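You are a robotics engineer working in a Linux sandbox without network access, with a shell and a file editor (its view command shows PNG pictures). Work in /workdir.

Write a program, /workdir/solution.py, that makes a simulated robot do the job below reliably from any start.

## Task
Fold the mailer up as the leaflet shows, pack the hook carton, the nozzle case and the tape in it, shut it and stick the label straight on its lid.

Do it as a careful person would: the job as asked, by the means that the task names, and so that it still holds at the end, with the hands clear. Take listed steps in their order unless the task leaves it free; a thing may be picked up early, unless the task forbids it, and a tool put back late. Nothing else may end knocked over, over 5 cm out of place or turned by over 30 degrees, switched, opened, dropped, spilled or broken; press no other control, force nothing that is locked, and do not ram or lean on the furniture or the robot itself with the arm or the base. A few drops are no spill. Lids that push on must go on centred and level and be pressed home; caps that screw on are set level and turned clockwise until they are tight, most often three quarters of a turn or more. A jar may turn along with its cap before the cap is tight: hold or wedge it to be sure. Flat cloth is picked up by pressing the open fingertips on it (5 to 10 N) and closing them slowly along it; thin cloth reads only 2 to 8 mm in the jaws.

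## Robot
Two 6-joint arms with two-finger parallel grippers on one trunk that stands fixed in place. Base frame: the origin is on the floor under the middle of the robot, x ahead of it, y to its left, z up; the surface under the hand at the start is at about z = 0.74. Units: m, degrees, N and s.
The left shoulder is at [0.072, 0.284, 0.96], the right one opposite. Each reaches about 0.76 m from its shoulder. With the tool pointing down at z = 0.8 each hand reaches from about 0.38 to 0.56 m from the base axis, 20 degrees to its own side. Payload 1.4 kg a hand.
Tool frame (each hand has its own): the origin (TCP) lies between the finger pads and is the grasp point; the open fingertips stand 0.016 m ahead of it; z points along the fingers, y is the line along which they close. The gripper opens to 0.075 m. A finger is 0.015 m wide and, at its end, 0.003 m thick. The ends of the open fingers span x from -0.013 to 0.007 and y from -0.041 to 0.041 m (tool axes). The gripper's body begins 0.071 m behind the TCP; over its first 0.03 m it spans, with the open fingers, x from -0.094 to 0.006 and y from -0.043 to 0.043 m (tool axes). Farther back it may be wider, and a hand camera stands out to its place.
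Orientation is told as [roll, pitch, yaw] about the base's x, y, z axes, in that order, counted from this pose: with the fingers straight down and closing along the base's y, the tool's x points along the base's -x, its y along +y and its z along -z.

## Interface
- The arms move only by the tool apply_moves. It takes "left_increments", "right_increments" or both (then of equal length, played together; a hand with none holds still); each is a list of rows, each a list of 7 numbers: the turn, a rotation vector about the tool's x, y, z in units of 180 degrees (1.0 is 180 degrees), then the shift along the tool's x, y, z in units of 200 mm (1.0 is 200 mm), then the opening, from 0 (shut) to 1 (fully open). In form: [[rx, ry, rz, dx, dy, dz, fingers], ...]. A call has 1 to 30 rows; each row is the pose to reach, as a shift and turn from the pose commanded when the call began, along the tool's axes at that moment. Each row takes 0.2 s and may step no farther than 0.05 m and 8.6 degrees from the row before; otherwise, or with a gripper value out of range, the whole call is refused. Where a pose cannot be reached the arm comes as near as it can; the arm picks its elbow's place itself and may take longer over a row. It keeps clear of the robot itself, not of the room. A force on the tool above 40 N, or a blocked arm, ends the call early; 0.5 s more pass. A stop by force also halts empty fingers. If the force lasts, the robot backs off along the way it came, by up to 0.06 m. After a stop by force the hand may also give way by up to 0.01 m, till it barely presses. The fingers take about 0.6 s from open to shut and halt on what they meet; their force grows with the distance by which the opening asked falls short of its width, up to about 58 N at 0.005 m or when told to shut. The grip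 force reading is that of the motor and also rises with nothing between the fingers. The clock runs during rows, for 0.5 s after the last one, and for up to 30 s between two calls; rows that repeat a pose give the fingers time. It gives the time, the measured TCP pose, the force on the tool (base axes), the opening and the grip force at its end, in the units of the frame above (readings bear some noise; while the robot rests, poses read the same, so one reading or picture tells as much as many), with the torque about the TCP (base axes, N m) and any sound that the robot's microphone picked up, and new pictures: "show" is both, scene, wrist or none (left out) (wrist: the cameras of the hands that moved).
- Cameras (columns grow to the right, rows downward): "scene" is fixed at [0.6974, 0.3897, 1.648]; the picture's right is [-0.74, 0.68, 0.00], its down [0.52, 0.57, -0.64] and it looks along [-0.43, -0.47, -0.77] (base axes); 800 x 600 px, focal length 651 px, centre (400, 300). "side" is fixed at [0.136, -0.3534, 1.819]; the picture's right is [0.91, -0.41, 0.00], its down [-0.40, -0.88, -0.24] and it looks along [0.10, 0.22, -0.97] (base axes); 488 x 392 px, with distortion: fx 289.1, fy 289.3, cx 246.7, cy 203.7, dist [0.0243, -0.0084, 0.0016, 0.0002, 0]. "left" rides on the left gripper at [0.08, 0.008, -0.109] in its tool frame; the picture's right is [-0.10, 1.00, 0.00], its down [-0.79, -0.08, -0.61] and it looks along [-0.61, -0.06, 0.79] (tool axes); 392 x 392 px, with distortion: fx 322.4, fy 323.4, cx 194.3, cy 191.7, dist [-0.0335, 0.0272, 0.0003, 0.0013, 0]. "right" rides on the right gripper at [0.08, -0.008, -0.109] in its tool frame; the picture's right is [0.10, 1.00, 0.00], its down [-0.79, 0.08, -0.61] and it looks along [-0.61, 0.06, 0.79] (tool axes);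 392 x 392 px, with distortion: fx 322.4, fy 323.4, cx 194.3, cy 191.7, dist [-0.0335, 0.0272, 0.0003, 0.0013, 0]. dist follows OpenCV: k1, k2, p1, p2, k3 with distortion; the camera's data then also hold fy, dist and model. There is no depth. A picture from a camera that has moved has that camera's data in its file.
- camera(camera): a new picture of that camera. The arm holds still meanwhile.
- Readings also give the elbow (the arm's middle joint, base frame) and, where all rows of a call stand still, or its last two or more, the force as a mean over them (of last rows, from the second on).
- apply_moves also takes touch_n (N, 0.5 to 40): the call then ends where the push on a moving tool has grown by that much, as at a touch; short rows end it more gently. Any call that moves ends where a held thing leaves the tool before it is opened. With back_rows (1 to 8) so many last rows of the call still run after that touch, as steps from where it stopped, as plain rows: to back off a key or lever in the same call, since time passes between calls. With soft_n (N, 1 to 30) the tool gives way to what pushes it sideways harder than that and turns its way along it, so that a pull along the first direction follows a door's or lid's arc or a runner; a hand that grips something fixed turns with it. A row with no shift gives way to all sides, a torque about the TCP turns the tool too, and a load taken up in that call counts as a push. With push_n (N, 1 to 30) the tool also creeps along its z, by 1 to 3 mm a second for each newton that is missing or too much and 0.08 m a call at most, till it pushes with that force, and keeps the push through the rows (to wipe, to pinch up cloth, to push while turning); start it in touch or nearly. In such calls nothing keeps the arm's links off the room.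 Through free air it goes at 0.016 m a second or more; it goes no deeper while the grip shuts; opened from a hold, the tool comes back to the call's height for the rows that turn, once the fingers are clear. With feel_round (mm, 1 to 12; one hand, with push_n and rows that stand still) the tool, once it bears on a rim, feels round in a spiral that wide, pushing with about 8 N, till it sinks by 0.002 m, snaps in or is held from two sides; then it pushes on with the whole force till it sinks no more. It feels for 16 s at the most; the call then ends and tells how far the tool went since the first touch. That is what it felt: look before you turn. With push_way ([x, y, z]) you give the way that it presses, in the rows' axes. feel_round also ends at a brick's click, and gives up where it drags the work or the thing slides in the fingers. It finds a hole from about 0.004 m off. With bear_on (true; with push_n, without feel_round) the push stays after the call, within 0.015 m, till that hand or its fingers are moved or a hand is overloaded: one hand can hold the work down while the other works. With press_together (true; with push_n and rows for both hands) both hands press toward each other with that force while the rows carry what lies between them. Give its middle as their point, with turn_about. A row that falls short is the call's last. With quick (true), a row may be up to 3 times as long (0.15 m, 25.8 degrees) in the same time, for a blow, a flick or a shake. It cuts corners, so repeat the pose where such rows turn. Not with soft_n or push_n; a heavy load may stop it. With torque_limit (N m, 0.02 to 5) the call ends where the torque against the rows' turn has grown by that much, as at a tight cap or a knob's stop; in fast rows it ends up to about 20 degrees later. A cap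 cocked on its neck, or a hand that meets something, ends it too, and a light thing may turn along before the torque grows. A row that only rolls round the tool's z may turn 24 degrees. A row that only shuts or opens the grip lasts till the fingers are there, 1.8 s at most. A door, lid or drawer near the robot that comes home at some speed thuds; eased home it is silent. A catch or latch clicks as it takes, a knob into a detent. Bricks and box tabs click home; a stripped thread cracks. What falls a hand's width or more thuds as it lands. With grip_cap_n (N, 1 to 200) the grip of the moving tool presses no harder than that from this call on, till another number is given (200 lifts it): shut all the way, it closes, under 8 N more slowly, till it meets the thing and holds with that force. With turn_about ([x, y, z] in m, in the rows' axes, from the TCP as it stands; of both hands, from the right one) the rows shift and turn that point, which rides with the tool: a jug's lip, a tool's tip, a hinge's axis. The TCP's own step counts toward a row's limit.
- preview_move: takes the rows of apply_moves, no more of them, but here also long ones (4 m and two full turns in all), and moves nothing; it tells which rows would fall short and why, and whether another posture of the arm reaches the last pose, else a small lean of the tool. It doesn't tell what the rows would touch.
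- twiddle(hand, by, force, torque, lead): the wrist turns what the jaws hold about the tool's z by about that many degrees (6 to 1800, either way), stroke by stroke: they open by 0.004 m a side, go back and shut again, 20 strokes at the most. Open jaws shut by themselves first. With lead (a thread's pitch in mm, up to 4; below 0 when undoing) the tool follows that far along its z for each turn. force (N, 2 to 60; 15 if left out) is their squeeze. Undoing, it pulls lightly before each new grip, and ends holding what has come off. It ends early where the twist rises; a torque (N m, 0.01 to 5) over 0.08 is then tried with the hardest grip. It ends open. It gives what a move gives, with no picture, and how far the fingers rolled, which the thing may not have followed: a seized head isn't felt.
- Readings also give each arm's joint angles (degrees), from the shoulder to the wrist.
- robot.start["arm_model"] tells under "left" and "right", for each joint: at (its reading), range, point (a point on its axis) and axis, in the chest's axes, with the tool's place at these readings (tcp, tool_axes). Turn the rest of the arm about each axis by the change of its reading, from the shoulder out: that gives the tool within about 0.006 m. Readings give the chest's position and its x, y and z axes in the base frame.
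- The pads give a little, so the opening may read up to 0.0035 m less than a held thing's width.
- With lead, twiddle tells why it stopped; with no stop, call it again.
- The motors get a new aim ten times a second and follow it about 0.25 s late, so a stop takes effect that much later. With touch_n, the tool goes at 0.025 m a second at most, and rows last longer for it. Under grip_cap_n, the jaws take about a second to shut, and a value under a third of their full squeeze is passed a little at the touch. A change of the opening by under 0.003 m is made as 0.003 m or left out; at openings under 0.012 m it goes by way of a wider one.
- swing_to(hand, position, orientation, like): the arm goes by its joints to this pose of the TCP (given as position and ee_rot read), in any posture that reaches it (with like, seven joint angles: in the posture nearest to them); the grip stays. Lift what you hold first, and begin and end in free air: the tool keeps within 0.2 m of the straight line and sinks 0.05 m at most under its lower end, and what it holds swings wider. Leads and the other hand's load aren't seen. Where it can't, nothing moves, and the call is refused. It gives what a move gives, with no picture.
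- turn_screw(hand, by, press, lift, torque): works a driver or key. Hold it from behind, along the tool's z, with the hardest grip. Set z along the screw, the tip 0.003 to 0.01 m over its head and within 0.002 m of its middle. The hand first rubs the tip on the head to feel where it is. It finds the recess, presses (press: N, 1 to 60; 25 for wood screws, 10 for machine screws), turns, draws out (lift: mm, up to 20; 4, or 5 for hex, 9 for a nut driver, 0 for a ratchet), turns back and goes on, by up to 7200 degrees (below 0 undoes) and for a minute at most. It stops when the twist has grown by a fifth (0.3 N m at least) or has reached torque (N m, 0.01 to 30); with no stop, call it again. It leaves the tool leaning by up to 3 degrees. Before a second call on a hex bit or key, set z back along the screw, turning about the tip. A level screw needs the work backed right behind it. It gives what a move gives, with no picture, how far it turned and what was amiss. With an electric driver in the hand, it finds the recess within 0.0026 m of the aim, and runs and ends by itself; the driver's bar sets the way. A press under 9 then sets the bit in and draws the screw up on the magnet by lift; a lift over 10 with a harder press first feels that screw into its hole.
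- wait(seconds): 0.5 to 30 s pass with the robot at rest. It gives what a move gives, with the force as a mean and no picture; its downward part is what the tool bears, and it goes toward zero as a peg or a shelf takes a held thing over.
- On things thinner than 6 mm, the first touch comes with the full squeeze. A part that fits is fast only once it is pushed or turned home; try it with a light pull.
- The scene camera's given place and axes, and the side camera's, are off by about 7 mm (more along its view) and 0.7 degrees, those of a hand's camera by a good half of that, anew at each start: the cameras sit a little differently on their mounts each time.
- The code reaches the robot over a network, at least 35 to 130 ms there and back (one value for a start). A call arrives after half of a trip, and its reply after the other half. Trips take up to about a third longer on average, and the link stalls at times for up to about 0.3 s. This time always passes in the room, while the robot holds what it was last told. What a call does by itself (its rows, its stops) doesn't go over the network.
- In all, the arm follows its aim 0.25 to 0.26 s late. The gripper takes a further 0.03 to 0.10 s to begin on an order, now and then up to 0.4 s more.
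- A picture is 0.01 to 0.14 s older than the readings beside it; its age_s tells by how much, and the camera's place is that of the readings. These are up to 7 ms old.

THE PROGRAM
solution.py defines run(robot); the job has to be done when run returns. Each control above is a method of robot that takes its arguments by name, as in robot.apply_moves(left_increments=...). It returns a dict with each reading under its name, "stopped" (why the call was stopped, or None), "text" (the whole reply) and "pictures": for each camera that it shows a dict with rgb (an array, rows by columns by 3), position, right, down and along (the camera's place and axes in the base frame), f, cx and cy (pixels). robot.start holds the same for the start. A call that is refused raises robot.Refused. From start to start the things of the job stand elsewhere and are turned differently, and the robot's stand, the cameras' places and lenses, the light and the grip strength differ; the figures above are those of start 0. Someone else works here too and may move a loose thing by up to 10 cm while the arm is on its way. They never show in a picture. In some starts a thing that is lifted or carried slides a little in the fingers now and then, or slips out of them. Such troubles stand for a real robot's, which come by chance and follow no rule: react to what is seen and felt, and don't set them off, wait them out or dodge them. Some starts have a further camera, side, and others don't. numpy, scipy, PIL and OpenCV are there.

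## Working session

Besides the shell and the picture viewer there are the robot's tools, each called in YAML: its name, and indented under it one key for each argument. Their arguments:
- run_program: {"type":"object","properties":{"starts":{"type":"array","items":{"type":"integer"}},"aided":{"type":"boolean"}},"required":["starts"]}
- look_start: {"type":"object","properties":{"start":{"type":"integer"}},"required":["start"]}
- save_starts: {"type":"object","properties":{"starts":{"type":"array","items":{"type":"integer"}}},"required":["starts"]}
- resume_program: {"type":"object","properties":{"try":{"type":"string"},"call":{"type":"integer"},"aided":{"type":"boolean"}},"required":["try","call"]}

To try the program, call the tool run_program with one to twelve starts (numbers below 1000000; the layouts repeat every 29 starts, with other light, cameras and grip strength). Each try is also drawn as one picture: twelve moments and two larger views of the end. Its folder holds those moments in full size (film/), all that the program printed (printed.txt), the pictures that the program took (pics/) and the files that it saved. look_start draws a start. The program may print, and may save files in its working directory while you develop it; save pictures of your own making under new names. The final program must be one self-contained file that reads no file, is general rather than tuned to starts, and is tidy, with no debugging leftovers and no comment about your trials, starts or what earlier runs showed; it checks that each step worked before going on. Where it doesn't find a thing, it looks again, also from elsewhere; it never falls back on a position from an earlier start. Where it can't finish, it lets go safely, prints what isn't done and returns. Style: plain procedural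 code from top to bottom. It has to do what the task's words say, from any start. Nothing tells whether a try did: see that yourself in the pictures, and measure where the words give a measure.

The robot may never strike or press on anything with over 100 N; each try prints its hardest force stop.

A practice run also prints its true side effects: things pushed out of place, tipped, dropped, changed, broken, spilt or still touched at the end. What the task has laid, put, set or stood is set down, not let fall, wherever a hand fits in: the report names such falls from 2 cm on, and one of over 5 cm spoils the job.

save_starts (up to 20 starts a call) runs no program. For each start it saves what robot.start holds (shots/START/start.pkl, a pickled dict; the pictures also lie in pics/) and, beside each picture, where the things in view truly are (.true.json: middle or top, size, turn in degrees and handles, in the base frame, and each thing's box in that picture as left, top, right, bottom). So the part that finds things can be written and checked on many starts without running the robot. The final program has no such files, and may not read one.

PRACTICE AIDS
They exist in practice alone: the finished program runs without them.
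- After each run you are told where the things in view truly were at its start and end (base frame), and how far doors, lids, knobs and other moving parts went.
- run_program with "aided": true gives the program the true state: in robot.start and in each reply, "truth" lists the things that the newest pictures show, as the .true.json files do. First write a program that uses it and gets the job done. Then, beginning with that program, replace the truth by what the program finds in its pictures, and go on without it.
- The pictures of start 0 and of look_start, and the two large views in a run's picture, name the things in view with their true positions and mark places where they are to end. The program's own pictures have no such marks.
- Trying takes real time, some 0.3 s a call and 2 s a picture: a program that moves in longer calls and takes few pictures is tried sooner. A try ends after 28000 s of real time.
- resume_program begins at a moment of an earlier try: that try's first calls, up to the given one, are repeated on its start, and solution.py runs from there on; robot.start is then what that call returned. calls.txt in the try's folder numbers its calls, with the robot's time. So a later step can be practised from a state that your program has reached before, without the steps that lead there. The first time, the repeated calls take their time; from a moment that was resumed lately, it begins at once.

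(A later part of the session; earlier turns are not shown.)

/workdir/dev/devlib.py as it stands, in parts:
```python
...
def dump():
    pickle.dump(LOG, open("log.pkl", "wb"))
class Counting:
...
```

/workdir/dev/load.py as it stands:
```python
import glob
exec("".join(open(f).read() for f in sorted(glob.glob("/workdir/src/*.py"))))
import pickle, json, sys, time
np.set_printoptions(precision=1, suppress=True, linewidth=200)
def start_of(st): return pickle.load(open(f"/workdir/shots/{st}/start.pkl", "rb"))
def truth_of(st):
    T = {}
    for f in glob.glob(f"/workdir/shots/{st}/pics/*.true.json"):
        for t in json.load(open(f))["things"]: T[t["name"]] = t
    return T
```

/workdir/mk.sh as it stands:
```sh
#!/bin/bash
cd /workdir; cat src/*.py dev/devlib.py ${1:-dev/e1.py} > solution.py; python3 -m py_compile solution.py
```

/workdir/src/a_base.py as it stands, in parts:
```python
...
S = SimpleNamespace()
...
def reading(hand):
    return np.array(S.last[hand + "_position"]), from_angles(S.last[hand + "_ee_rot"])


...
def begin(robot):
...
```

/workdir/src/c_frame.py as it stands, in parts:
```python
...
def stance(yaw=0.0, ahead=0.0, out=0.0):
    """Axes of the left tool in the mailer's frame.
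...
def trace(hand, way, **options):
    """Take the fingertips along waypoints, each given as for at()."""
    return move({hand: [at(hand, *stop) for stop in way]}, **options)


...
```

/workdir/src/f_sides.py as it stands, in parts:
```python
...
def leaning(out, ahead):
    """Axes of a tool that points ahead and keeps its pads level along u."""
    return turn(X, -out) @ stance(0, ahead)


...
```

```bash
cd /workdir && cat dev/devlib.py dev/ev.py dev/data.py dev/pr.sh; nproc; free -g
```

```text
# ---------------------------------------------------------------- dev only
import pickle, time, os
np.set_printoptions(precision=1, suppress=True, linewidth=200)
LOG = []
_print0 = print; _OUT = []
def print(*a, **k):
    if not _OUT: _OUT.append(open("out.txt", "w"))
    _print0(*a, **k, file=_OUT[0], flush=True)
_T0 = time.time()
_look0 = look
def look(name):
    r = S.robot.camera(camera=name)
    v = View(name, hand_camera(name, reading(name)) if name in HANDS else S.fixed[name], r["pictures"][name]["rgb"], {h: (*where(h), S.last[h + "_opening"]) for h in HANDS})
    S.truth = r.get("truth")
    LOG.append(dict(tag=getattr(S, "tag", ""), name=name, cam=tuple(v.camera), rgb=v.rgb, truth=S.truth, t=S.last["t"], hands={h: (*where(h), S.last[h + "_opening"]) for h in HANDS}, pose=getattr(S, "pose", None), folds=dict(getattr(S, "folds", {}))))
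    return v
def dump():
    pickle.dump(LOG, open("log.pkl", "wb"))
class Counting:
    def __init__(self, robot, n=0): self.r = robot; self.n = n; self.start = robot.start
    def __getattr__(self, k):
        f = getattr(self.r, k)
        if k == "Refused": return f
        def g(**kw):
            self.n += 1
            return f(**kw)
        return g
def checkpoint(name):
    d = {k: v for k, v in vars(S).items() if k != "robot"}
    d["last"] = {k: v for k, v in d["last"].items() if k != "pictures"}
    d["fixed"] = {k: tuple(v) for k, v in S.fixed.items()}; d["mount"] = {k: tuple(v) for k, v in S.mount.items()}
    d["calls"] = S.robot.n
    pickle.dump(d, open(f"ck_{name}.pkl", "wb"))
    print("CK", name, "call", S.robot.n, "t", S.last["t"], "wall %.0f" % (time.time() - _T0))
def restore(robot, path):
    vars(S).update(pickle.load(open(path, "rb")))
    S.fixed = {k: Camera(*v) for k, v in S.fixed.items()}; S.mount = {k: Camera(*v) for k, v in S.mount.items()}
    S.robot = Counting(robot, S.calls); S.heard = []
def local(p):
    o, A = frame_of(S.pose)
    return A.T @ (p - o) * 1000
def rep(tag, *hands):
    o, A = frame_of(S.pose)
    for h in hands or HANDS:
        p, R = where(h); pa, Ra = aim(h)
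        print(tag, h[0], "tip", local(p + R @ TIP), "lag", A.T @ (p + R @ TIP - pa - Ra @ TIP) * 1000, "rot", A.T @ turn_of(R @ Ra.T), "F", A.T @ S.last[h + "_ft_force"], "op %.1f" % (S.last[h + "_opening"] * 1000), S.last["stopped"] or "", *[l for l in S.last["text"].split("\n") if "reach" in l or "sound" in l or "click" in l])
def angles(tag, *cams):
    S.tag = tag; T = {}
    for c in cams or ("scene",):
        look(c)
        T.update({t["name"]: t for t in S.truth or []})
    m = T.get("mailer")
    short = lambda n: "".join(w[0] for w in n.split()[1:]).upper()
    print(tag, "TRUE", m and (np.round(np.array(m["centre"]) * 1000), m["yaw"] + 90, m["tilt"]), " ".join("%s=%.0f" % (short(n), t["now"]) for n, t in sorted(T.items()) if "now" in t and abs(t["now"]) > 1))
    return T
def tell(tag, *hands):
    T = {t["name"]: t for t in S.last.get("truth") or []}
    m = T.get("mailer")
    short = lambda n: "".join(w[0] for w in n.split()[1:]).upper()
    print(tag, "t%.0f" % S.last["t"], m and ((local(np.array(m["centre"]))[:2]), "%.0f" % (m["yaw"] + 90 - S.pose[2]), m["tilt"]), " ".join("%s=%.0f" % (short(n), t["now"]) for n, t in sorted(T.items()) if "now" in t and abs(t["now"]) > 1))
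    for h in hands: rep("   ", h)
    return T
_move0 = move
def move(ways, **kw):
    for h, way in ways.items():
        r = [round(room(h, *read_pose(h, *w[:2]))) for w in way]
        if min(r) < 3: print("ROOM", h, r)
    ok = _move0(ways, **kw)
    if not ok:
        print("SHORT", S.stopped, [l for l in S.last["text"].split("\n") if "reach" in l])
        S.shorts = getattr(S, "shorts", 0) + 1
        if S.shorts > 5: raise Failed("too many stops")
    return ok
_send0 = send
def send(rows, **kw):
    r = _send0(rows, **kw)
    if r: print("STOP", r[:70])
    for l in S.last["text"].split("\n"):
        if any(k in l for k in ("sound", "click", "heard", "thud")): print("SOUND", l)
    return r
FULL = {"front": "front wall", "back": "back wall", "lid": "lid", "flap": "tuck flap"}
for _h in HANDS: FULL.update({_h + " front ear": _h + " front ear", _h + " back ear": _h + " back ear", _h + " wing": _h + " lid wing", _h + " outer": _h + " outer wall", _h + " top": _h + " wall top", _h + " inner": _h + " inner wall"})
def true_state(*cams):
    T = {}
    for c in cams or ("scene", "side"):
        look(c); T.update({t["name"]: t for t in S.truth or []})
    if "mailer" not in T:
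        cs = []
        for n, k in (("back wall", 0.054), ("front wall", -0.054), ("lid", 0.053)):
            if "mailer " + n in T:
                t = T["mailer " + n]; a = np.array(t["axis"]) * np.sign(t["axis"][1]); yw = np.degrees(np.arctan2(-a[0], a[1]))
                cs.append(np.r_[np.array(t["pivot"][:2]) - k * turn(Z, yw)[:2, 0], yw])
        c = np.mean(cs, 0); T["mailer"] = dict(centre=[*c[:2], 0.741], yaw=c[2] - 90, tilt=0)
    m = T["mailer"]; pose = np.array([*m["centre"][:2], (m["yaw"] + 90 + 90) % 180 - 90])
    piv = [T["mailer " + n] for n in ("back wall", "front wall") if "mailer " + n in T]
    if not hasattr(S, "gauge"): S.gauge = S.pose - pose
    folds = dict(getattr(S, "folds", {}))
    folds.update({k: T["mailer " + n]["now"] for k, n in FULL.items() if "mailer " + n in T})
    S.fresh = {k for k, n in FULL.items() if "mailer " + n in T}
    if "back" not in S.fresh:
        for n, lid in (("lid", 0), ("left lid wing", 0.45), ("right lid wing", 0.45), ("tuck flap", 0.62)):
            if "mailer " + n in T and (not lid or abs(folds.get("lid", 0)) < 5):
                d = turn(Z, -pose[2]) @ (np.array(T["mailer " + n]["pivot"]) - [*pose[:2], 0.7415])
                folds["back"] = np.degrees(np.arctan2(d[2], d[0] - 0.054)) - lid * folds.get("lid", 0); S.fresh.add("back"); break
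    return pose + S.gauge, folds, m["tilt"], T
def cheat(tag="", *cams):
    S.tag = tag
    pose, S.folds, tilt, S.T = true_state(*cams)
    print(tag, "t%.0f" % S.last["t"], "moved", local(np.r_[pose[:2], TABLE])[:2], "%.0f" % (pose[2] - S.pose[2]), "tilt", tilt, " ".join("%s=%.0f%s" % ("".join(w[0] for w in k.split()).upper() if " " in k else k, v, "" if k in S.fresh else "?") for k, v in S.folds.items() if abs(v) > 2))
    S.pose = pose
def preview(hand, stops):
    p0, R0 = S.command[hand]; rows = []
    for st in stops:
        p, R, op = at(hand, *st); p, R = read_pose(hand, p, R)
        rows.append([*(turn_of(R0.T @ R) / 180), *(R0.T @ (p - p0) / 0.2), op / JAW])
    return S.robot.preview_move(**{hand + "_increments": rows})

def locate(tag=""):
    cheat(tag)

def fine(tag=""):
    S.tag = tag; f = true_state("scene")[1]
    print(tag, " ".join("%s=%.1f" % ("".join(w[0] for w in k.split()).upper() if " " in k else k, v) for k, v in f.items() if abs(v) > 2 and k in S.fresh))

def peek(tag, cam, *hands):
    S.tag = tag; look(cam)
    short = lambda n: "".join(w[0] for w in n.split()[1:]).upper()
    print(tag, " ".join("%s=%.1f" % (short(t["name"]), t["now"]) for t in sorted(S.truth or [], key=lambda t: t["name"]) if "now" in t and abs(t["now"]) > 2))
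    for h in hands: rep("    ", h); print("       grip %.1f" % S.last[h + "_grip_force"])
def cheat_item(name):
    T = true_state()[3]; t = T[name]; m = T["mailer"]
    c = np.array(t["centre"]); g = S.gauge
    p = np.r_[m["centre"][:2], 0] + np.r_[g[:2], 0] + turn(Z, g[2]) @ (c - np.r_[m["centre"][:2], 0])
    return p, t["yaw"] + g[2]
def show_items():
    T = S.T
    for n in GOODS:
        if n in T:
            m = T["mailer"]; t = T[n]
            print("  ", n, turn(Z, -m["yaw"] - 90) @ (np.array(t["centre"]) - [*m["centre"][:2], TABLE]) * 1000, "yaw %.0f" % ((t["yaw"] - m["yaw"]) % 180 - 90), "tilt", t["tilt"])

# ---- chain helpers
import sys
def watch_pose(hand):
    return at(hand, (-30, 165, 140), stance(-60, 5, 22), 75)
def locate(*hands):
    f = sys._getframe(1); tag = "%s:%d" % (f.f_code.co_name, f.f_lineno - f.f_code.co_firstlineno)
    if hands: travel({h: watch_pose(h) for h in hands})
    cheat(tag, *S.fixed, *HANDS)
def find_obstacles(views):
    T = dict(S.T0)
    for e in LOG: T.update({t["name"]: t for t in e["truth"] or []})
    S.T0 = T
    rect = lambda c, yaw, a, b: np.asarray(c[:2]) + np.array([[a, b], [-a, b], [-a, -b], [a, -b]]) @ turn(Z, yaw)[:2, :2].T
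    t, l = T["order tray"], T["label"]
    S.obstacles = [rect(t["centre"], t["yaw"], 0.065, 0.13), rect(np.array(l["centre"]) + turn(Z, l["yaw"] + 90) @ [0.0255, 0, 0], l["yaw"] + 90, 0.071, 0.06)]
def gauged(t):
    m = S.anchor; g = S.gauge
    return np.r_[m[:2] + g[:2], 0] + turn(Z, g[2]) @ (np.array(t["centre"]) - np.r_[m[:2], 0]), t["yaw"] + g[2]
def newest(name):
    return ([t for e in LOG for t in e["truth"] or [] if t["name"] == name] or [S.T0[name]])[-1]
def find_thing(name):
    S.tag = "find " + name
    c, _ = gauged(newest(name)); hd = np.degrees(np.arctan2(c[1] + 0.3, c[0] - 0.06)); R = turn(Z, hd) @ stance(0, 20)
    travel({"right": (c + Z * 0.11 - 0.06 * turn(Z, hd)[:, 0], R, JAW)})
    for n in (*S.fixed, "right"): look(n)
    return gauged(newest(name))
def find_label():
    S.tag = "find label"
    c, _ = gauged(newest("label"))
    travel({"left": (c + Z * 0.11 - 0.03 * X, DOWN if c[0] > 0.36 else stance(-90, 0, 0), JAW), "right": park_pose("right")})
    for n in (*S.fixed, "left"): look(n)
    c, yaw = gauged(newest("label"))
    return np.array([c[0], c[1], yaw + 90])
def lab(tag, *cams):
    S.tag = tag; T = {}
    for c in cams:
        look(c); T.update({t["name"]: t for t in S.truth or []})
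    t = T.get("label"); f = T.get("mailer lid"); S.T = T
    if t and f and np.hypot(*(np.array(t["centre"]) - f["pivot"])[:2]) < 0.12:
        a = np.array(f["axis"]) * np.sign(f["axis"][1]); yw = np.degrees(np.arctan2(-a[0], a[1]))
        d = turn(Z, -yw) @ (np.array(t["centre"]) - f["pivot"]) * 1000 + [52.25, 0, 0]
        print(tag, "label off", d, "yaw %.0f" % (t["yaw"] + 90 - yw), "tilt", t["tilt"], "z", (np.array(t["foot_top_z"]) - TABLE) * 1000, "lid", f["now"], "box", f["pivot"][:2])
    else: print(tag, t and (t["centre"], t["yaw"], t["tilt"], t["foot_top_z"]), T.get("label feeder", {}).get("centre"))
def first(robot):
    begin(Counting(robot)); S.T0 = {t["name"]: t for t in robot.start["truth"]}
    S.folds = {k: 0.0 for k in list(PANELS)[1:]}
    find_mailer()
    cheat("start"); S.anchor = S.pose - S.gauge; print("gauge", S.gauge * [1000, 1000, 1], "pose", S.pose * [1000, 1000, 1])
STAGES = [raise_walls, prepare_sides, lock_sides, pack, crease_lid, close, label]
def chain(robot, begin_at=0, stop_at=99, ck=None):
    try:
        if ck: restore(robot, ck)
        else: first(robot); checkpoint("0")
        for i, stage in list(enumerate(STAGES))[begin_at:stop_at]:
            stage(); checkpoint(str(i + 1)); _print0(stage.__name__, S.robot.n, end="; ")
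    except Failed as e: print("FAILED", e); _print0("FAILED", e)
    finally: dump()
exec(open("/workdir/dev/data.py").read())
LONG={v:k for k,v in SHORT.items()}
def expected(tag, n):
    s = "R" if n == 0 else "L"
    E = {"raise_back_wall:6": dict(back=23,RBE=28), "raise_back_wall:19": dict(back=77,RBE=3,RW=-10), "raise_front_wall:6": dict(front=90,RFE=10,back=72),
      "prepare_side:1": dict(front=81), "prepare_side:3": {s+"BE":77,"back":65}, "prepare_side:5": {s+"FE":81}, "prepare_side:7": {s+"O":43,s+"T":6},
      "prepare_sides:6": dict(front=79), "lock_sides:2": dict(front=89), "pinch_ears:18": dict(back=78,LBE=78), "pinch_ears:30": dict(back=87,LBE=91,LFE=91),
      "lock_sides:10": dict(RO=89.6,RT=81,RI=98.5,RFE=89.5,RBE=89.5), "lock_sides:15": dict(LO=89.6,LT=81,LI=98.5,LFE=89.5,LBE=89.5),
      "crease_lid:8": dict(flap=77,lid=-5), "crease_lid:10": dict(RW=50), "crease_lid:12": dict(RW=82), "crease_lid:19": dict(LW=50), "crease_lid:21": dict(LW=80)}
    return {LONG[k]: v for k, v in E.get(tag, {}).items()}
def run_eval(run, drop=(), show=(), quiet=False):
    C = [c for c in cases(run) if len(c["views"]) == 4 and c["tag"] != "close:6"]
    folds = {k: 0.0 for k in HINGES}; seen = {}; rows = []; errs = []
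    for n, c in enumerate(C):
        ex = expected(c["tag"], seen.get(c["tag"], 0)); seen[c["tag"]] = seen.get(c["tag"], 0) + 1
        folds.update(ex); p = c["prior"]
        guess = np.r_[p[:2] * 1000, 0, 0, 0, p[2], [folds[k] for k in HINGES]]
        doubt = np.r_[10, 10, 0.7, 1, 1, 4, [8 if k in ex and not k.endswith(("top", "inner")) else 3 if abs(folds[k]) > 4 else 0.7 for k in HINGES]]
        views = [v for v in c["views"] if v.name not in drop]
        t0 = time.time(); st, sig, share = fit_mailer(views, guess, doubt); dt = time.time() - t0
        folds = dict(zip(HINGES, st[6:])); sg = dict(zip(HINGES, sig[6:]))
        pe = st[[0, 1, 5]] - c["truth"] if c["truth"] is not None else np.zeros(3)
        bad = " ".join("%s%+.0f(%.0f)" % (SHORT[k], folds[k] - v, sg[k]) for k, v in c["fresh"].items() if abs(folds[k] - v) > (1.5 if k in ("front", "back") else 3))
        errs.append(pe)
        if not quiet: print("%2d %-18s %4.1f %4.1f %4.1f | z%4.1f t%4.1f %4.1f /%s| %.2f %.1fs %s" % (n, c["tag"], *pe, *st[2:5], c["tilt"], share, dt, bad))
        if n in show: rows.append(overlay(views, st, S.cameras, size=450))
    errs = np.array(errs); print(run, "rms", np.sqrt((errs ** 2).mean(0)), "max", np.abs(errs).max(0))
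    if rows: cv2.imwrite("v/a.png", np.vstack(rows))
if __name__ == "__main__":
    run_eval(sys.argv[1], drop=sys.argv[2].split(",") if len(sys.argv) > 2 else (), show=eval(sys.argv[3]) if len(sys.argv) > 3 else ())
exec(open("/workdir/dev/load.py").read())
FULL = {"front": "front wall", "back": "back wall", "lid": "lid", "flap": "tuck flap"}
for _h in HANDS: FULL.update({_h + " front ear": _h + " front ear", _h + " back ear": _h + " back ear", _h + " wing": _h + " lid wing", _h + " outer": _h + " outer wall", _h + " top": _h + " wall top", _h + " inner": _h + " inner wall"})
SHORT = {k: "".join(w[0] for w in k.split()).upper() if " " in k else k for k in FULL}
def truth_state(T):
    """x,y (mm), yaw from pivots; folds"""
    A, B = [], []
    for k, uv in (("front", (-54, 0)), ("back", (54, 0)), ("left outer", (0, 93.3)), ("right outer", (0, -93.3))):
        if "mailer " + FULL[k] in T: A.append(uv); B.append(np.array(T["mailer " + FULL[k]]["pivot"][:2]) * 1000)
    yaws = []
    if "mailer" in T: A.append((0, 0)); B.append(np.array(T["mailer"]["centre"][:2]) * 1000); yaws.append((T["mailer"]["yaw"] + 180) % 180 - 90)
    for k in ("front", "back", "lid", "flap"):
        if "mailer " + FULL[k] in T: a = np.array(T["mailer " + FULL[k]]["axis"]); a = a * np.sign(a[1]); yaws.append(np.degrees(np.arctan2(-a[0], a[1])))
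    if not A or not yaws: return None
    yaw = np.mean(yaws); c = (np.array(B) - np.array(A) @ turn(Z, yaw)[:2, :2].T).mean(0)
    return np.r_[c, yaw]
def cases(run):
    d = f"/workdir/runs/{run}"; L = pickle.load(open(d + "/log.pkl", "rb")); ck = pickle.load(open(d + "/ck_0.pkl", "rb"))
    groups = []
    for i, e in enumerate(L):
        if not groups or (groups[-1][0]["tag"], groups[-1][0]["t"]) != (e["tag"], e["t"]): groups.append([])
        e["i"] = i; groups[-1].append(e)
    out = []; last = {k: 0.0 for k in FULL}
    for g in groups:
        T = {t["name"]: t for e in g for t in e["truth"] or []}
        fresh = {k: T["mailer " + n]["now"] for k, n in FULL.items() if "mailer " + n in T}
        ts = truth_state(T)
        if ts is not None:
            a, gg = ck["anchor"], ck["gauge"]; ts = np.r_[(a[:2] + gg[:2]) * 1000 + turn(Z, gg[2])[:2, :2] @ (ts[:2] - a[:2] * 1000), ts[2] + gg[2]]
        out.append(dict(tag=g[0]["tag"], i=g[0]["i"], views=[View(e["name"], Camera(*e["cam"]), e["rgb"], e["hands"]) for e in g], prior=g[0]["pose"], truth=ts, fresh=fresh, T=T, tilt=T.get("mailer", {}).get("tilt"), folds0=g[0]["folds"], ck=ck))
    for n, c in enumerate(out):
        last.update(c["fresh"]); c["folds"] = dict(last)
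    return out
def overlay(views, state, cams=None, size=392, mask=True):
    ims = []; panels = panels_at(state)
    for k, v in enumerate(views):
        cam = cams[k] if cams else v.camera; im = v.rgb[..., ::-1].copy()
        if mask: m = robot_mask(v); im[m] = im[m] * 0.6 + np.array([100, 0, 0])
        if v.name in HANDS: s = size / 392; M = np.array([[-s, 0, size - 1], [0, -s, size - 1]])
        else:
            c = np.array([state[0] / 1000 + 0.02, state[1] / 1000, 0.8]); q = project(cam, c); s = size / 2 / (cam.focal[0] * 0.24 / np.linalg.norm(c - cam.p))
            M = np.array([[s, 0, size / 2 - q[0] * s], [0, s, size / 2 - q[1] * s]])
        im = cv2.warpAffine(im, M, (size, size), flags=cv2.INTER_CUBIC)
        e = seen_edges(cam, panels, np.arange(len(MARK_AT))); sh, st = find_edges(layers(v), e, 2)
        for p, f, t in zip(e.pixels @ M[:, :2].T + M[:, 2], e.free, st):
            if np.abs(p).max() < 3000: cv2.circle(im, np.int32(p * 8).tolist(), 9, (160, 160, 160) if np.isnan(t) else (0, 0, 255) if t < 0.4 else (0, 255, 0) if f else (255, 255, 0), -1, cv2.LINE_AA, 3)
        ims.append(im)
    return np.hstack(ims)
def true_vec(c): return np.r_[c["truth"][:2], 0, 0, 0, c["truth"][2], [c["folds"][k] for k in HINGES]]
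#!/bin/bash
d=$(ls -d /workdir/runs/${1} /workdir/runs/${1}_* 2>/dev/null | tail -1)
grep -v "^ *grip " $d/out.txt | sed 's/LIW=[0-9.]* //; s/RIW=[0-9.]* //; s/LWT=[0-9.]* //; s/RWT=[0-9.]* *//; s/LOW=[0-9.]* //; s/ROW=[0-9.]* *//; s/[LR][FB]E=90[.0?]* //g; s/[LR]O=90?* //g; s/[LR]T=8[01]?* //g; s/[LR]I=9[89]?* //g; s/  */ /g' | cut -c1-140
2
               total        used        free      shared  buff/cache   available
Mem:               3           0           3           0           0           3
Swap:              0           0           0
```

```bash
cd /workdir && for r in 115_start12 115_start17 115_start21; do python3 dev/ev.py $r; done
```

```text
 0 take_ear:5         -0.6 -0.2  0.2 | z 0.2 t 0.4 -0.3 /0| 0.95 0.6s 
 1 raise_back_wall:6   0.1 -0.4  0.1 | z 0.1 t 0.3  0.2 /0| 0.95 0.8s 
 2 raise_back_wall:19  0.5  0.2 -0.1 | z 0.5 t 0.2  0.6 /0| 0.95 0.9s 
 3 take_ear:5         -0.4  1.2  0.3 | z 0.4 t 0.6  0.6 /0| 0.96 0.6s 
 4 raise_front_wall:6 -0.4  0.4  0.2 | z 0.4 t 0.7 -0.1 /1| 0.93 0.9s 
 5 prepare_side:1     -0.7  1.5  0.1 | z 0.2 t 0.4 -0.0 /0| 0.95 0.7s 
 6 prepare_side:3     -0.7  1.3  0.4 | z 0.2 t 0.4  0.0 /0| 0.96 0.9s RFE-3(1)
 7 prepare_side:5     -0.4  1.0  0.4 | z 0.1 t 0.5 -0.1 /0| 0.97 0.7s 
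 8 prepare_side:7     -0.1  1.0  0.3 | z-0.1 t 0.5 -0.3 /0| 0.96 0.7s 
 9 prepare_sides:6     0.5  0.5  0.5 | z 0.0 t 0.3 -0.3 /0| 0.95 0.7s 
10 prepare_side:1      0.2  0.8  0.2 | z 0.0 t 0.4  0.0 /0| 0.96 0.8s 
11 prepare_side:3      0.5  1.0  0.2 | z 0.0 t 0.5  0.1 /0| 0.97 0.8s 
12 prepare_side:5      0.3  0.0  0.2 | z-0.2 t 0.2 -0.0 /0| 0.99 0.8s 
13 prepare_side:7      0.6  0.3  0.2 | z-0.0 t 0.1 -0.4 /0| 0.98 0.8s LT+4(1)
14 lock_sides:2        0.3  0.2  0.4 | z 0.1 t 0.3 -0.2 /0| 0.98 0.7s 
15 pinch_ears:18      -0.1  0.6  0.2 | z 0.2 t 0.1 -0.1 /0| 0.95 0.8s LFE-4(1)
16 pinch_ears:30      -0.2  1.5  0.4 | z-0.1 t 0.7  0.1 /0| 0.92 0.9s LT+3(1)
17 lock_sides:5       -0.2  1.6  0.5 | z-0.0 t 0.5 -0.0 /0| 0.93 0.6s LT+4(1)
18 lock_sides:10       0.5 -0.2  0.6 | z-0.1 t 0.0 -0.4 /0| 0.83 1.0s front-4(1) LT+3(1) RO-5(3)
19 lock_sides:15       0.1 -0.7 -0.1 | z 0.1 t-0.2 -0.2 /0| 0.97 0.9s LFE-4(8) LBE-13(1)
115_start12 rms [0.4 0.9 0.3] max [0.7 1.6 0.6]
 0 take_ear:5         -0.2 -1.4 -0.1 | z 0.1 t 0.3  0.1 /0| 0.98 0.7s 
 1 raise_back_wall:6  -1.2 -1.7 -0.1 | z-0.0 t 0.3  0.8 /0| 0.97 0.8s 
 2 raise_back_wall:19 -0.4 -1.2 -0.2 | z 0.1 t 0.3  0.5 /0| 0.99 0.9s 
 3 take_ear:5         -0.6 -0.9 -0.1 | z-0.1 t 0.3  0.3 /0| 0.99 0.8s 
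 4 raise_front_wall:6 -0.0 -5.4  0.5 | z 1.6 t 2.0  4.4 /7| 0.94 0.9s 
 5 prepare_side:1     -0.8  0.1  0.0 | z 0.1 t 0.4  0.2 /0| 0.98 0.7s 
 6 prepare_side:3     -0.3 -0.1  0.2 | z 0.1 t 0.4  0.3 /0| 0.99 0.9s 
 7 prepare_side:5     -0.7  0.0  0.1 | z-0.0 t 0.4  0.1 /0| 0.99 0.7s 
 8 prepare_side:7     -0.3 -0.2  0.4 | z-0.0 t 0.4  0.0 /0| 0.99 0.7s 
 9 prepare_sides:6    -0.4 -0.6  0.0 | z-0.0 t 0.3  0.2 /0| 0.99 0.8s 
10 prepare_side:1     -0.7 -1.0  0.0 | z-0.0 t 0.2  0.1 /0| 0.99 0.7s 
11 prepare_side:3     -0.7 -1.0  0.1 | z-0.1 t 0.3  0.1 /0| 0.99 0.9s 
12 prepare_side:5     -0.3 -0.5  0.1 | z-0.1 t 0.3  0.3 /0| 0.99 0.7s LFE-4(1)
13 prepare_side:7     -0.2 -1.0  0.3 | z-0.2 t 0.3  0.0 /0| 0.98 0.7s LFE-4(1)
14 lock_sides:2       -0.2 -0.9  0.0 | z 0.2 t 0.4  0.1 /0| 0.96 0.7s LFE-4(1) LT+4(1)
15 pinch_ears:18      -0.6 -1.4 -0.4 | z-0.1 t 0.1  0.2 /0| 0.98 0.8s LFE-6(1) LBE+3(2)
16 pinch_ears:30      -0.7 -1.0  0.1 | z-0.1 t 0.4  0.5 /0| 0.95 0.9s LT+3(1) RO+6(2)
17 lock_sides:5       -0.8 -1.4 -0.0 | z-0.1 t 0.2  0.5 /0| 0.94 0.6s front-3(0) LT+3(1)
115_start17 rms [0.6 1.6 0.2] max [1.2 5.4 0.5]
 0 take_ear:5         -0.5  0.1 -0.1 | z-0.1 t 0.1 -0.1 /0| 0.98 0.7s 
 1 raise_back_wall:6  -0.6 -0.1  0.1 | z-0.2 t 0.3  0.5 /0| 0.95 1.0s 
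 2 raise_back_wall:19 -0.3  0.1  0.6 | z 0.2 t-0.1  0.2 /0| 0.96 1.0s 
 3 take_ear:5         -0.0  0.4  0.2 | z 0.1 t 0.0  0.1 /0| 0.96 0.7s 
 4 raise_front_wall:6 -0.8  0.8 -0.0 | z 0.4 t 1.0  0.7 /2| 0.94 1.0s front+2(1)
 5 prepare_side:1     -0.6  0.5  0.2 | z-0.1 t 0.1 -0.2 /0| 0.95 0.8s 
 6 prepare_side:3     -1.2  0.6  0.3 | z-0.0 t 0.2 -0.3 /0| 0.97 0.8s 
 7 prepare_side:5     -1.0  0.5  0.0 | z-0.0 t 0.2 -0.3 /0| 0.96 0.8s 
 8 prepare_side:7     -1.0 -0.1 -0.0 | z-0.0 t 0.1 -0.2 /0| 0.95 0.7s 
 9 prepare_sides:6    -0.7  0.1  0.2 | z 0.0 t-0.1 -0.4 /0| 0.97 0.7s 
10 prepare_side:1     -0.9 -0.3  0.3 | z 0.0 t-0.0  0.1 /0| 0.96 0.7s 
11 prepare_side:3     -0.9 -0.2  0.0 | z 0.1 t 0.0  0.2 /0| 0.97 0.9s 
12 prepare_side:5     -0.4 -0.2  0.2 | z 0.0 t-0.0  0.0 /0| 0.98 0.9s 
13 prepare_side:7     -0.3 -0.7  0.3 | z-0.1 t-0.2 -0.2 /0| 0.97 0.7s 
14 lock_sides:2       -0.3 -0.8  0.1 | z 0.0 t-0.1 -0.1 /0| 0.97 0.7s 
15 pinch_ears:18      -0.6  0.2  0.2 | z 0.1 t-0.0  0.3 /0| 0.95 0.9s 
16 pinch_ears:30      -0.8 -0.1  0.0 | z 0.1 t-0.2  0.1 /0| 0.94 0.9s 
17 lock_sides:5       -0.1  0.3  0.0 | z-0.0 t-0.2  0.1 /0| 0.95 0.6s 
18 lock_sides:10      -0.5 -0.2 -0.1 | z-0.3 t-0.2 -0.1 /0| 0.96 0.8s front-5(0) RFE-4(1)
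19 lock_sides:15       0.0 -0.4 -0.3 | z-0.2 t-0.0 -0.1 /0| 0.95 0.8s LBE-11(1) RFE-4(3)
20 pack:5             -0.0 -0.0 -0.1 | z-0.1 t 0.0 -0.2 /0| 0.95 0.6s 
21 pack:5             -0.0 -0.4 -0.1 | z-0.1 t 0.1  0.0 /0| 0.96 0.6s 
22 pack:5              0.0 -0.1 -0.1 | z-0.2 t-0.0 -0.0 /0| 0.96 0.7s 
23 crease_lid:4       -0.6  0.1  0.0 | z-0.1 t-0.5 -0.5 /0| 0.95 0.7s LFE-5(1) LBE-9(1) LT-7(3)
24 crease_lid:8       -0.3 -0.5 -0.7 | z 0.2 t-0.6 -1.6 /1| 0.63 1.0s LFE-5(1) LBE-7(1) LT-8(3)
25 crease_lid:10      -0.7 -0.3  0.0 | z 0.4 t-0.9 -1.5 /2| 0.68 0.7s LFE-5(1) LBE-7(1) LT-8(3) RW+58(1)
26 crease_lid:12      -0.7 -0.7  0.5 | z 0.5 t-1.5 -1.3 /2| 0.71 0.7s LFE-5(1) LBE-6(1) LT-9(3) RW+97(4)
27 crease_lid:17       0.1 -0.5  0.4 | z-0.3 t-0.1 -0.2 /0| 0.68 0.7s LFE-8(1) LT-7(3) RFE-6(1) RW+96(2) RT-4(3)
28 crease_lid:19       1.1 -0.8  0.8 | z-0.4 t 0.2 -0.6 /0| 0.72 0.8s LW+4(1) LT-6(3) RFE-4(1) RBE-4(1) RW+97(2) RT-6(3)
29 crease_lid:21       0.9 -0.2  0.8 | z-0.0 t 1.1 -0.3 /1| 0.72 0.7s LW+4(1) LT-5(3) RFE-3(1) RBE-3(1) RW+97(2) RT-8(3)
30 close:3            -0.2 -0.5  0.5 | z-0.3 t 0.1  0.0 /0| 0.77 0.6s LBE-9(1) LW+3(1) LT-5(3) RFE-3(3) RBE-7(1) RW+97(3) RT-8(3)
115_start21 rms [0.6 0.4 0.3] max [1.2 0.8 0.8]
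```

```bash
cd /workdir && for r in 115_start1 115_start21; do python3 dev/ev.py $r side; done
```

```text
 0 take_ear:5          0.0 -0.7  0.6 | z-0.1 t-0.1 -0.2 /0| 0.94 0.5s 
 1 raise_back_wall:6  -0.0 -1.2  0.3 | z-0.1 t 0.2  0.3 /0| 0.98 0.6s 
 2 raise_back_wall:19 -0.4 -0.2  0.1 | z 0.1 t 0.1  0.4 /0| 0.99 0.7s 
 3 take_ear:5         -1.0  0.7  0.4 | z 0.3 t 0.2  0.4 /0| 0.96 0.5s 
 4 raise_front_wall:6 -0.1 -0.9  0.7 | z 0.1 t 0.7  0.3 /1| 0.96 0.7s 
 5 prepare_side:1     -0.6  1.1  0.8 | z 0.2 t 0.2 -0.0 /0| 0.98 0.6s 
 6 prepare_side:3     -0.5  0.5  0.5 | z 0.1 t 0.2 -0.0 /0| 0.98 0.6s 
 7 prepare_side:5     -0.9  0.9  0.2 | z 0.0 t 0.2 -0.3 /0| 0.99 0.6s 
 8 prepare_side:7     -0.5  0.5  0.5 | z-0.0 t 0.2 -0.1 /0| 0.99 0.5s 
 9 prepare_sides:6     0.2  0.1  0.4 | z 0.0 t 0.0 -0.3 /0| 0.99 0.5s 
10 prepare_side:1      0.2 -0.1  0.5 | z-0.1 t 0.1  0.1 /0| 0.99 0.5s 
11 prepare_side:3      0.2  0.3  0.6 | z-0.1 t 0.3  0.1 /0| 0.98 0.6s 
12 prepare_side:5      0.0 -0.2  0.5 | z-0.2 t 0.2  0.1 /0| 0.99 0.5s 
13 prepare_side:7      0.2 -1.1  0.8 | z-0.2 t 0.1 -0.0 /0| 0.98 0.6s 
14 lock_sides:2        0.3 -0.9  0.8 | z-0.2 t 0.1  0.2 /0| 0.97 0.6s LFE-5(2)
15 pinch_ears:18       0.2 -0.3  0.5 | z 0.0 t 0.2  0.2 /0| 0.95 0.6s LFE-3(1) LBE+4(1) RO+5(2)
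16 pinch_ears:30       0.5 -0.3  0.8 | z-0.1 t 0.1  0.3 /0| 0.97 0.7s RO+8(2)
17 lock_sides:5        0.4 -0.6  0.6 | z-0.1 t 0.1  0.2 /0| 0.97 0.5s front-6(0)
18 lock_sides:10      -0.3 -0.7  0.2 | z-0.2 t-0.3 -0.0 /0| 0.96 0.6s front-4(0)
19 lock_sides:15       0.2 -0.6  0.9 | z 0.0 t-0.0 -0.4 /0| 0.95 0.6s LFE-7(4)
20 pack:5              0.7 -0.0  0.8 | z-0.0 t 0.3 -0.4 /0| 0.96 0.5s 
21 pack:5              0.7  0.1  0.8 | z 0.0 t 0.2 -0.2 /0| 0.97 0.5s 
22 pack:5              0.6  0.7  0.7 | z-0.0 t 0.3 -0.3 /0| 0.97 0.5s LT-4(3)
23 crease_lid:4       -0.0  0.3  0.7 | z 0.1 t-0.7 -0.4 /1| 0.96 0.5s LFE-5(1) LT-4(3)
24 crease_lid:8       -0.9 -1.1  0.4 | z 0.3 t-0.7 -1.1 /2| 0.96 0.7s LFE-4(1) LT-5(3)
25 crease_lid:10      -0.3 -0.9  0.4 | z 0.5 t-1.1 -1.4 /2| 0.95 0.6s LFE-4(1) LT-6(3)
26 crease_lid:12       0.9 -1.8  0.7 | z 0.5 t-1.8 -1.7 /3| 0.95 0.6s LFE-4(1) LT-7(3)
27 crease_lid:17      -0.5 -0.7  0.7 | z-0.2 t 0.2 -0.6 /1| 0.91 0.5s LFE-4(3) LT-6(3) RT-4(3)
28 crease_lid:19       0.2 -0.2  0.7 | z-0.1 t 0.4 -0.9 /1| 0.96 0.6s LT-6(3) RT-5(3)
29 crease_lid:21       0.1  0.8  0.7 | z-0.0 t 0.5 -1.1 /1| 0.95 0.5s front+2(1) LT-5(3) RFE-3(1) RT-6(3)
30 close:3             0.3  0.0  0.8 | z 0.1 t-0.0 -0.4 /0| 0.96 0.5s LT-6(3) RFE-3(3) RT-7(3)
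115_start1 rms [0.5 0.7 0.6] max [1.  1.8 0.9]
 0 take_ear:5         -0.9 -0.3 -0.1 | z-0.1 t 0.0 -0.1 /0| 0.99 0.5s 
 1 raise_back_wall:6  -0.9 -0.6  0.1 | z-0.2 t 0.3  0.5 /0| 0.97 0.6s 
 2 raise_back_wall:19 -0.6  0.0  0.6 | z 0.1 t-0.1  0.2 /0| 0.97 0.7s 
 3 take_ear:5         -0.4  0.3  0.2 | z-0.0 t-0.0  0.2 /0| 0.96 0.5s 
 4 raise_front_wall:6 -1.0  0.1 -0.0 | z 0.4 t 1.0  0.8 /2| 0.92 0.7s front+2(1) RFE-4(4)
 5 prepare_side:1     -0.6  0.5  0.3 | z-0.1 t 0.2 -0.1 /0| 0.95 0.5s 
 6 prepare_side:3     -1.1  0.8  0.3 | z-0.0 t 0.2 -0.2 /0| 0.96 0.6s 
 7 prepare_side:5     -1.0  0.7  0.0 | z-0.0 t 0.2 -0.3 /0| 0.96 0.5s 
 8 prepare_side:7     -1.0 -0.0 -0.0 | z-0.0 t 0.1 -0.2 /0| 0.96 0.6s 
 9 prepare_sides:6    -0.8 -0.0  0.2 | z 0.0 t-0.1 -0.5 /0| 0.96 0.6s 
10 prepare_side:1     -1.3 -0.1  0.3 | z 0.0 t 0.1  0.2 /0| 0.96 0.6s 
11 prepare_side:3     -1.2 -0.1 -0.0 | z 0.1 t 0.2  0.3 /0| 0.96 0.6s 
12 prepare_side:5     -0.7  0.1  0.1 | z 0.1 t 0.1  0.2 /0| 0.98 0.5s LFE-4(2)
13 prepare_side:7     -0.6 -0.8  0.2 | z-0.1 t-0.0 -0.1 /0| 0.97 0.6s 
14 lock_sides:2       -0.6 -0.9  0.1 | z-0.0 t 0.1  0.1 /0| 0.96 0.6s 
15 pinch_ears:18      -1.1 -1.1  0.2 | z-0.0 t 0.1  0.6 /0| 0.94 0.7s LBE+7(1)
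16 pinch_ears:30      -0.8 -0.3  0.1 | z 0.1 t-0.2  0.1 /0| 0.95 0.7s RO+3(2)
17 lock_sides:5       -0.0 -0.1  0.0 | z-0.1 t-0.1 -0.0 /0| 0.94 0.5s 
18 lock_sides:10      -0.7 -0.3 -0.0 | z-0.3 t-0.2  0.0 /0| 0.97 0.6s front-5(0)
19 lock_sides:15      -0.3 -0.0 -0.3 | z-0.1 t 0.1 -0.2 /0| 0.95 0.6s LBE-11(1)
20 pack:5             -0.4 -0.0 -0.1 | z-0.1 t 0.2 -0.2 /0| 0.96 0.5s 
21 pack:5             -0.4 -0.3 -0.1 | z-0.1 t 0.2  0.1 /0| 0.97 0.5s 
22 pack:5             -0.4 -0.0 -0.1 | z-0.1 t 0.1 -0.0 /0| 0.98 0.5s 
23 crease_lid:4       -0.7 -0.1  0.0 | z-0.1 t-0.4 -0.3 /0| 0.95 0.5s LFE-5(1) LBE-9(1) LT-7(3)
24 crease_lid:8       -0.5 -0.7 -0.7 | z 0.1 t-0.6 -1.4 /1| 0.68 0.7s LFE-5(1) LBE-6(1) LT-8(3)
25 crease_lid:10      -0.8 -0.9 -0.4 | z 0.3 t-0.9 -1.8 /2| 0.62 0.5s LFE-5(1) LBE-6(1) LT-8(3) RW+69(2)
26 crease_lid:12      -1.2 -1.5  0.7 | z 0.4 t-1.3 -0.9 /2| 0.80 0.5s LFE-6(1) LBE-6(1) LT-9(3) RW+98(7)
27 crease_lid:17      -1.4 -1.2  0.3 | z-0.4 t 0.1 -0.2 /0| 0.74 0.5s LFE-8(1) LT-7(3) RBE-3(1) RW+98(3) RT-5(3)
28 crease_lid:19      -0.6 -1.1  0.2 | z-0.3 t 0.6 -0.6 /0| 0.78 0.5s LW+5(1) LT-7(3) RBE-3(1) RW+98(3) RT-6(3)
29 crease_lid:21      -0.6 -1.2  0.6 | z-0.2 t 1.2 -0.1 /1| 0.78 0.5s LW+5(1) LT-7(3) RBE-3(1) RW+98(3) RT-8(3)
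30 close:3            -0.5 -0.5  0.7 | z-0.3 t 0.1 -0.2 /0| 0.81 0.5s LBE-9(1) LW+5(1) LT-7(3) RBE-3(3) RW+98(3) RT-8(3)
115_start21 rms [0.8 0.6 0.3] max [1.4 1.5 0.7]
```

```bash
cd /workdir && cat > dev/e5.py <<'EOF'
def run(robot):
    begin(Counting(robot)); D = []
    def note():
        h = "right"
        D.append(dict(cmd=S.command[h], read=reading(h), q=S.last[h + "_joint angles"], F=S.last[h + "_ft_force"], M=S.last[h + "_wrist_torque"]))
    S.pose = np.array([0.4, -0.1, 0.0])
    for axes in (stance(0, 30), stance(-90, 10, 25), leaning(20, 45)):
        trace("right", [((0, 0, 80), axes, 0)]); note()
        trace("right", [((0, 0, 12), axes, 0)], step=0.01); note()
        for d in ((0, 0, 0), (0, 0, -4), (0, 0, -7), (8, 0, -7), (-8, 0, -7), (0, 10, -7), (0, -10, -7), (0, 0, -3)):
            trace("right", [(d, axes, 0)], step=0.005); note()
        trace("right", [((0, 0, 80), axes, 0)]); note()
    pickle.dump(D, open("stiff.pkl", "wb"))
EOF
./mk.sh dev/e5.py; head -20 runs/115_start1/calls.txt; ls runs | tail -5
```

```text
1 2.4 s apply_moves
2 2.5 s camera
3 2.6 s camera
4 6.8 s apply_moves
5 8.6 s apply_moves
6 9.4 s apply_moves
7 10.3 s apply_moves
8 11.1 s apply_moves
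9 11.9 s apply_moves
10 12.7 s apply_moves
11 13.6 s apply_moves
12 14.4 s apply_moves
13 15.2 s apply_moves
14 16.0 s apply_moves
15 17.7 s apply_moves
16 18.5 s apply_moves
17 19.3 s apply_moves
18 21.5 s apply_moves
19 22.3 s apply_moves
20 23.9 s apply_moves
114_start16
115_start1
115_start12
115_start17
115_start21
```

run_program:
  starts: [1]
  aided: true

```text
start 1: the program ran to its end; ended at 48 s after 33 calls; force stops 0; side effects: none; picture: runs/116_start1/film.png
truly, at the start (base frame, m): mailer middle [0.438, -0.13, 0.741], turned -101.0 degrees; hook carton middle [0.455, -0.489, 0.752], turned 142.0 degrees; mailer inside top [0.441, -0.13, 0.743], turned -101.0 degrees; nozzle case middle [0.508, -0.429, 0.752], turned 132.0 degrees; tape middle [0.562, -0.37, 0.752], turned -42.0 degrees; label middle [0.423, 0.315, 0.815], turned -117.0 degrees; mailer left front ear middle [0.377, -0.001, 0.741], turned to -0.0 degrees (shut 90.0, open 0.0); mailer front wall middle [0.353, -0.113, 0.741], turned to 0.0 degrees (shut 90.0, open 0.0); mailer left outer wall middle [0.462, -0.006, 0.741], turned to -0.0 degrees (shut 90.0, open 0.0); mailer left wall top middle [0.469, 0.029, 0.741], turned to 0.0 degrees (shut 90.0, open 0.0); mailer left inner wall middle [0.476, 0.064, 0.741], turned to 0.0 degrees (shut 90.0, open 0.0); mailer right front ear middle [0.332, -0.224, 0.741], turned to -0.0 degrees (shut 90.0, open 0.0); mailer left back ear middle [0.543, -0.035, 0.741], turned to 0.0 degrees (shut 90.0, open 0.0); mailer back wall middle [0.523, -0.147, 0.741], turned to -0.0 degrees (shut 90.0, open 0.0); mailer right outer wall middle [0.413, -0.253, 0.741], turned to -0.0 degrees (shut 90.0, open 0.0); label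 feeder middle [0.456, 0.298, 0.777], turned -117.0 degrees
truly, at the end (base frame, m): mailer middle [0.44, -0.129, 0.742], turned -101.0 degrees; hook carton middle [0.455, -0.489, 0.752], turned 142.0 degrees; mailer inside top [0.444, -0.13, 0.743], turned -101.0 degrees; nozzle case middle [0.508, -0.429, 0.752], turned 132.0 degrees; tape middle [0.562, -0.37, 0.752], turned -42.0 degrees; label middle [0.423, 0.315, 0.815], turned -117.0 degrees; mailer front wall middle [0.356, -0.112, 0.742], turned to 0.0 degrees (shut 90.0, open 0.0); mailer left front ear middle [0.379, -0.001, 0.742], turned to 0.0 degrees (shut 90.0, open 0.0); mailer left outer wall middle [0.465, -0.005, 0.742], turned to 0.0 degrees (shut 90.0, open 0.0); mailer right front ear middle [0.334, -0.224, 0.742], turned to 0.0 degrees (shut 90.0, open 0.0); mailer back wall middle [0.525, -0.146, 0.741], turned to -0.0 degrees (shut 90.0, open 0.0); mailer right outer wall middle [0.415, -0.253, 0.742], turned to 0.0 degrees (shut 90.0, open 0.0); mailer left wall top middle [0.472, 0.03, 0.742], turned to -0.0 degrees (shut 90.0, open 0.0); mailer left back ear middle [0.546, -0.034, 0.742], turned to 0.0 degrees (shut 90.0, open 0.0); mailer right wall top middle [0.408, -0.288, 0.742], turned to -0.0 degrees (shut 90.0, open 0.0); mailer right back ear middle [0.501, -0.257, 0.742], turned to 0.0 degrees (shut 90.0, open 0.0)
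truly, parts that move: mailer left front ear turns from 90 (shut) to 0 (open) degrees: -0 at the start, -0 to -0 on the way, 0 at the end; mailer front wall turns from 90 (shut) to 0 (open) degrees: 0 at the start, 0 to 0 on the way, 0 at the end; mailer left outer wall turns from 90 (shut) to 0 (open) degrees: -0 at the start, -0 to -0 on the way, 0 at the end; mailer left wall top turns from 90 (shut) to 0 (open) degrees: 0 at the start, 0 to 0 on the way, -0 at the end; mailer left inner wall turns from 90 (shut) to 0 (open) degrees: 0 at the start, 0 to 0 on the way, -0 at the end; mailer right front ear turns from 90 (shut) to 0 (open) degrees: -0 at the start, -0 to -0 on the way, 0 at the end; mailer left back ear turns from 90 (shut) to 0 (open) degrees: 0 at the start, 0 to 0 on the way, 0 at the end; mailer back wall turns from 90 (shut) to 0 (open) degrees: -0 at the start, -0 to -0 on the way, -0 at the end
```

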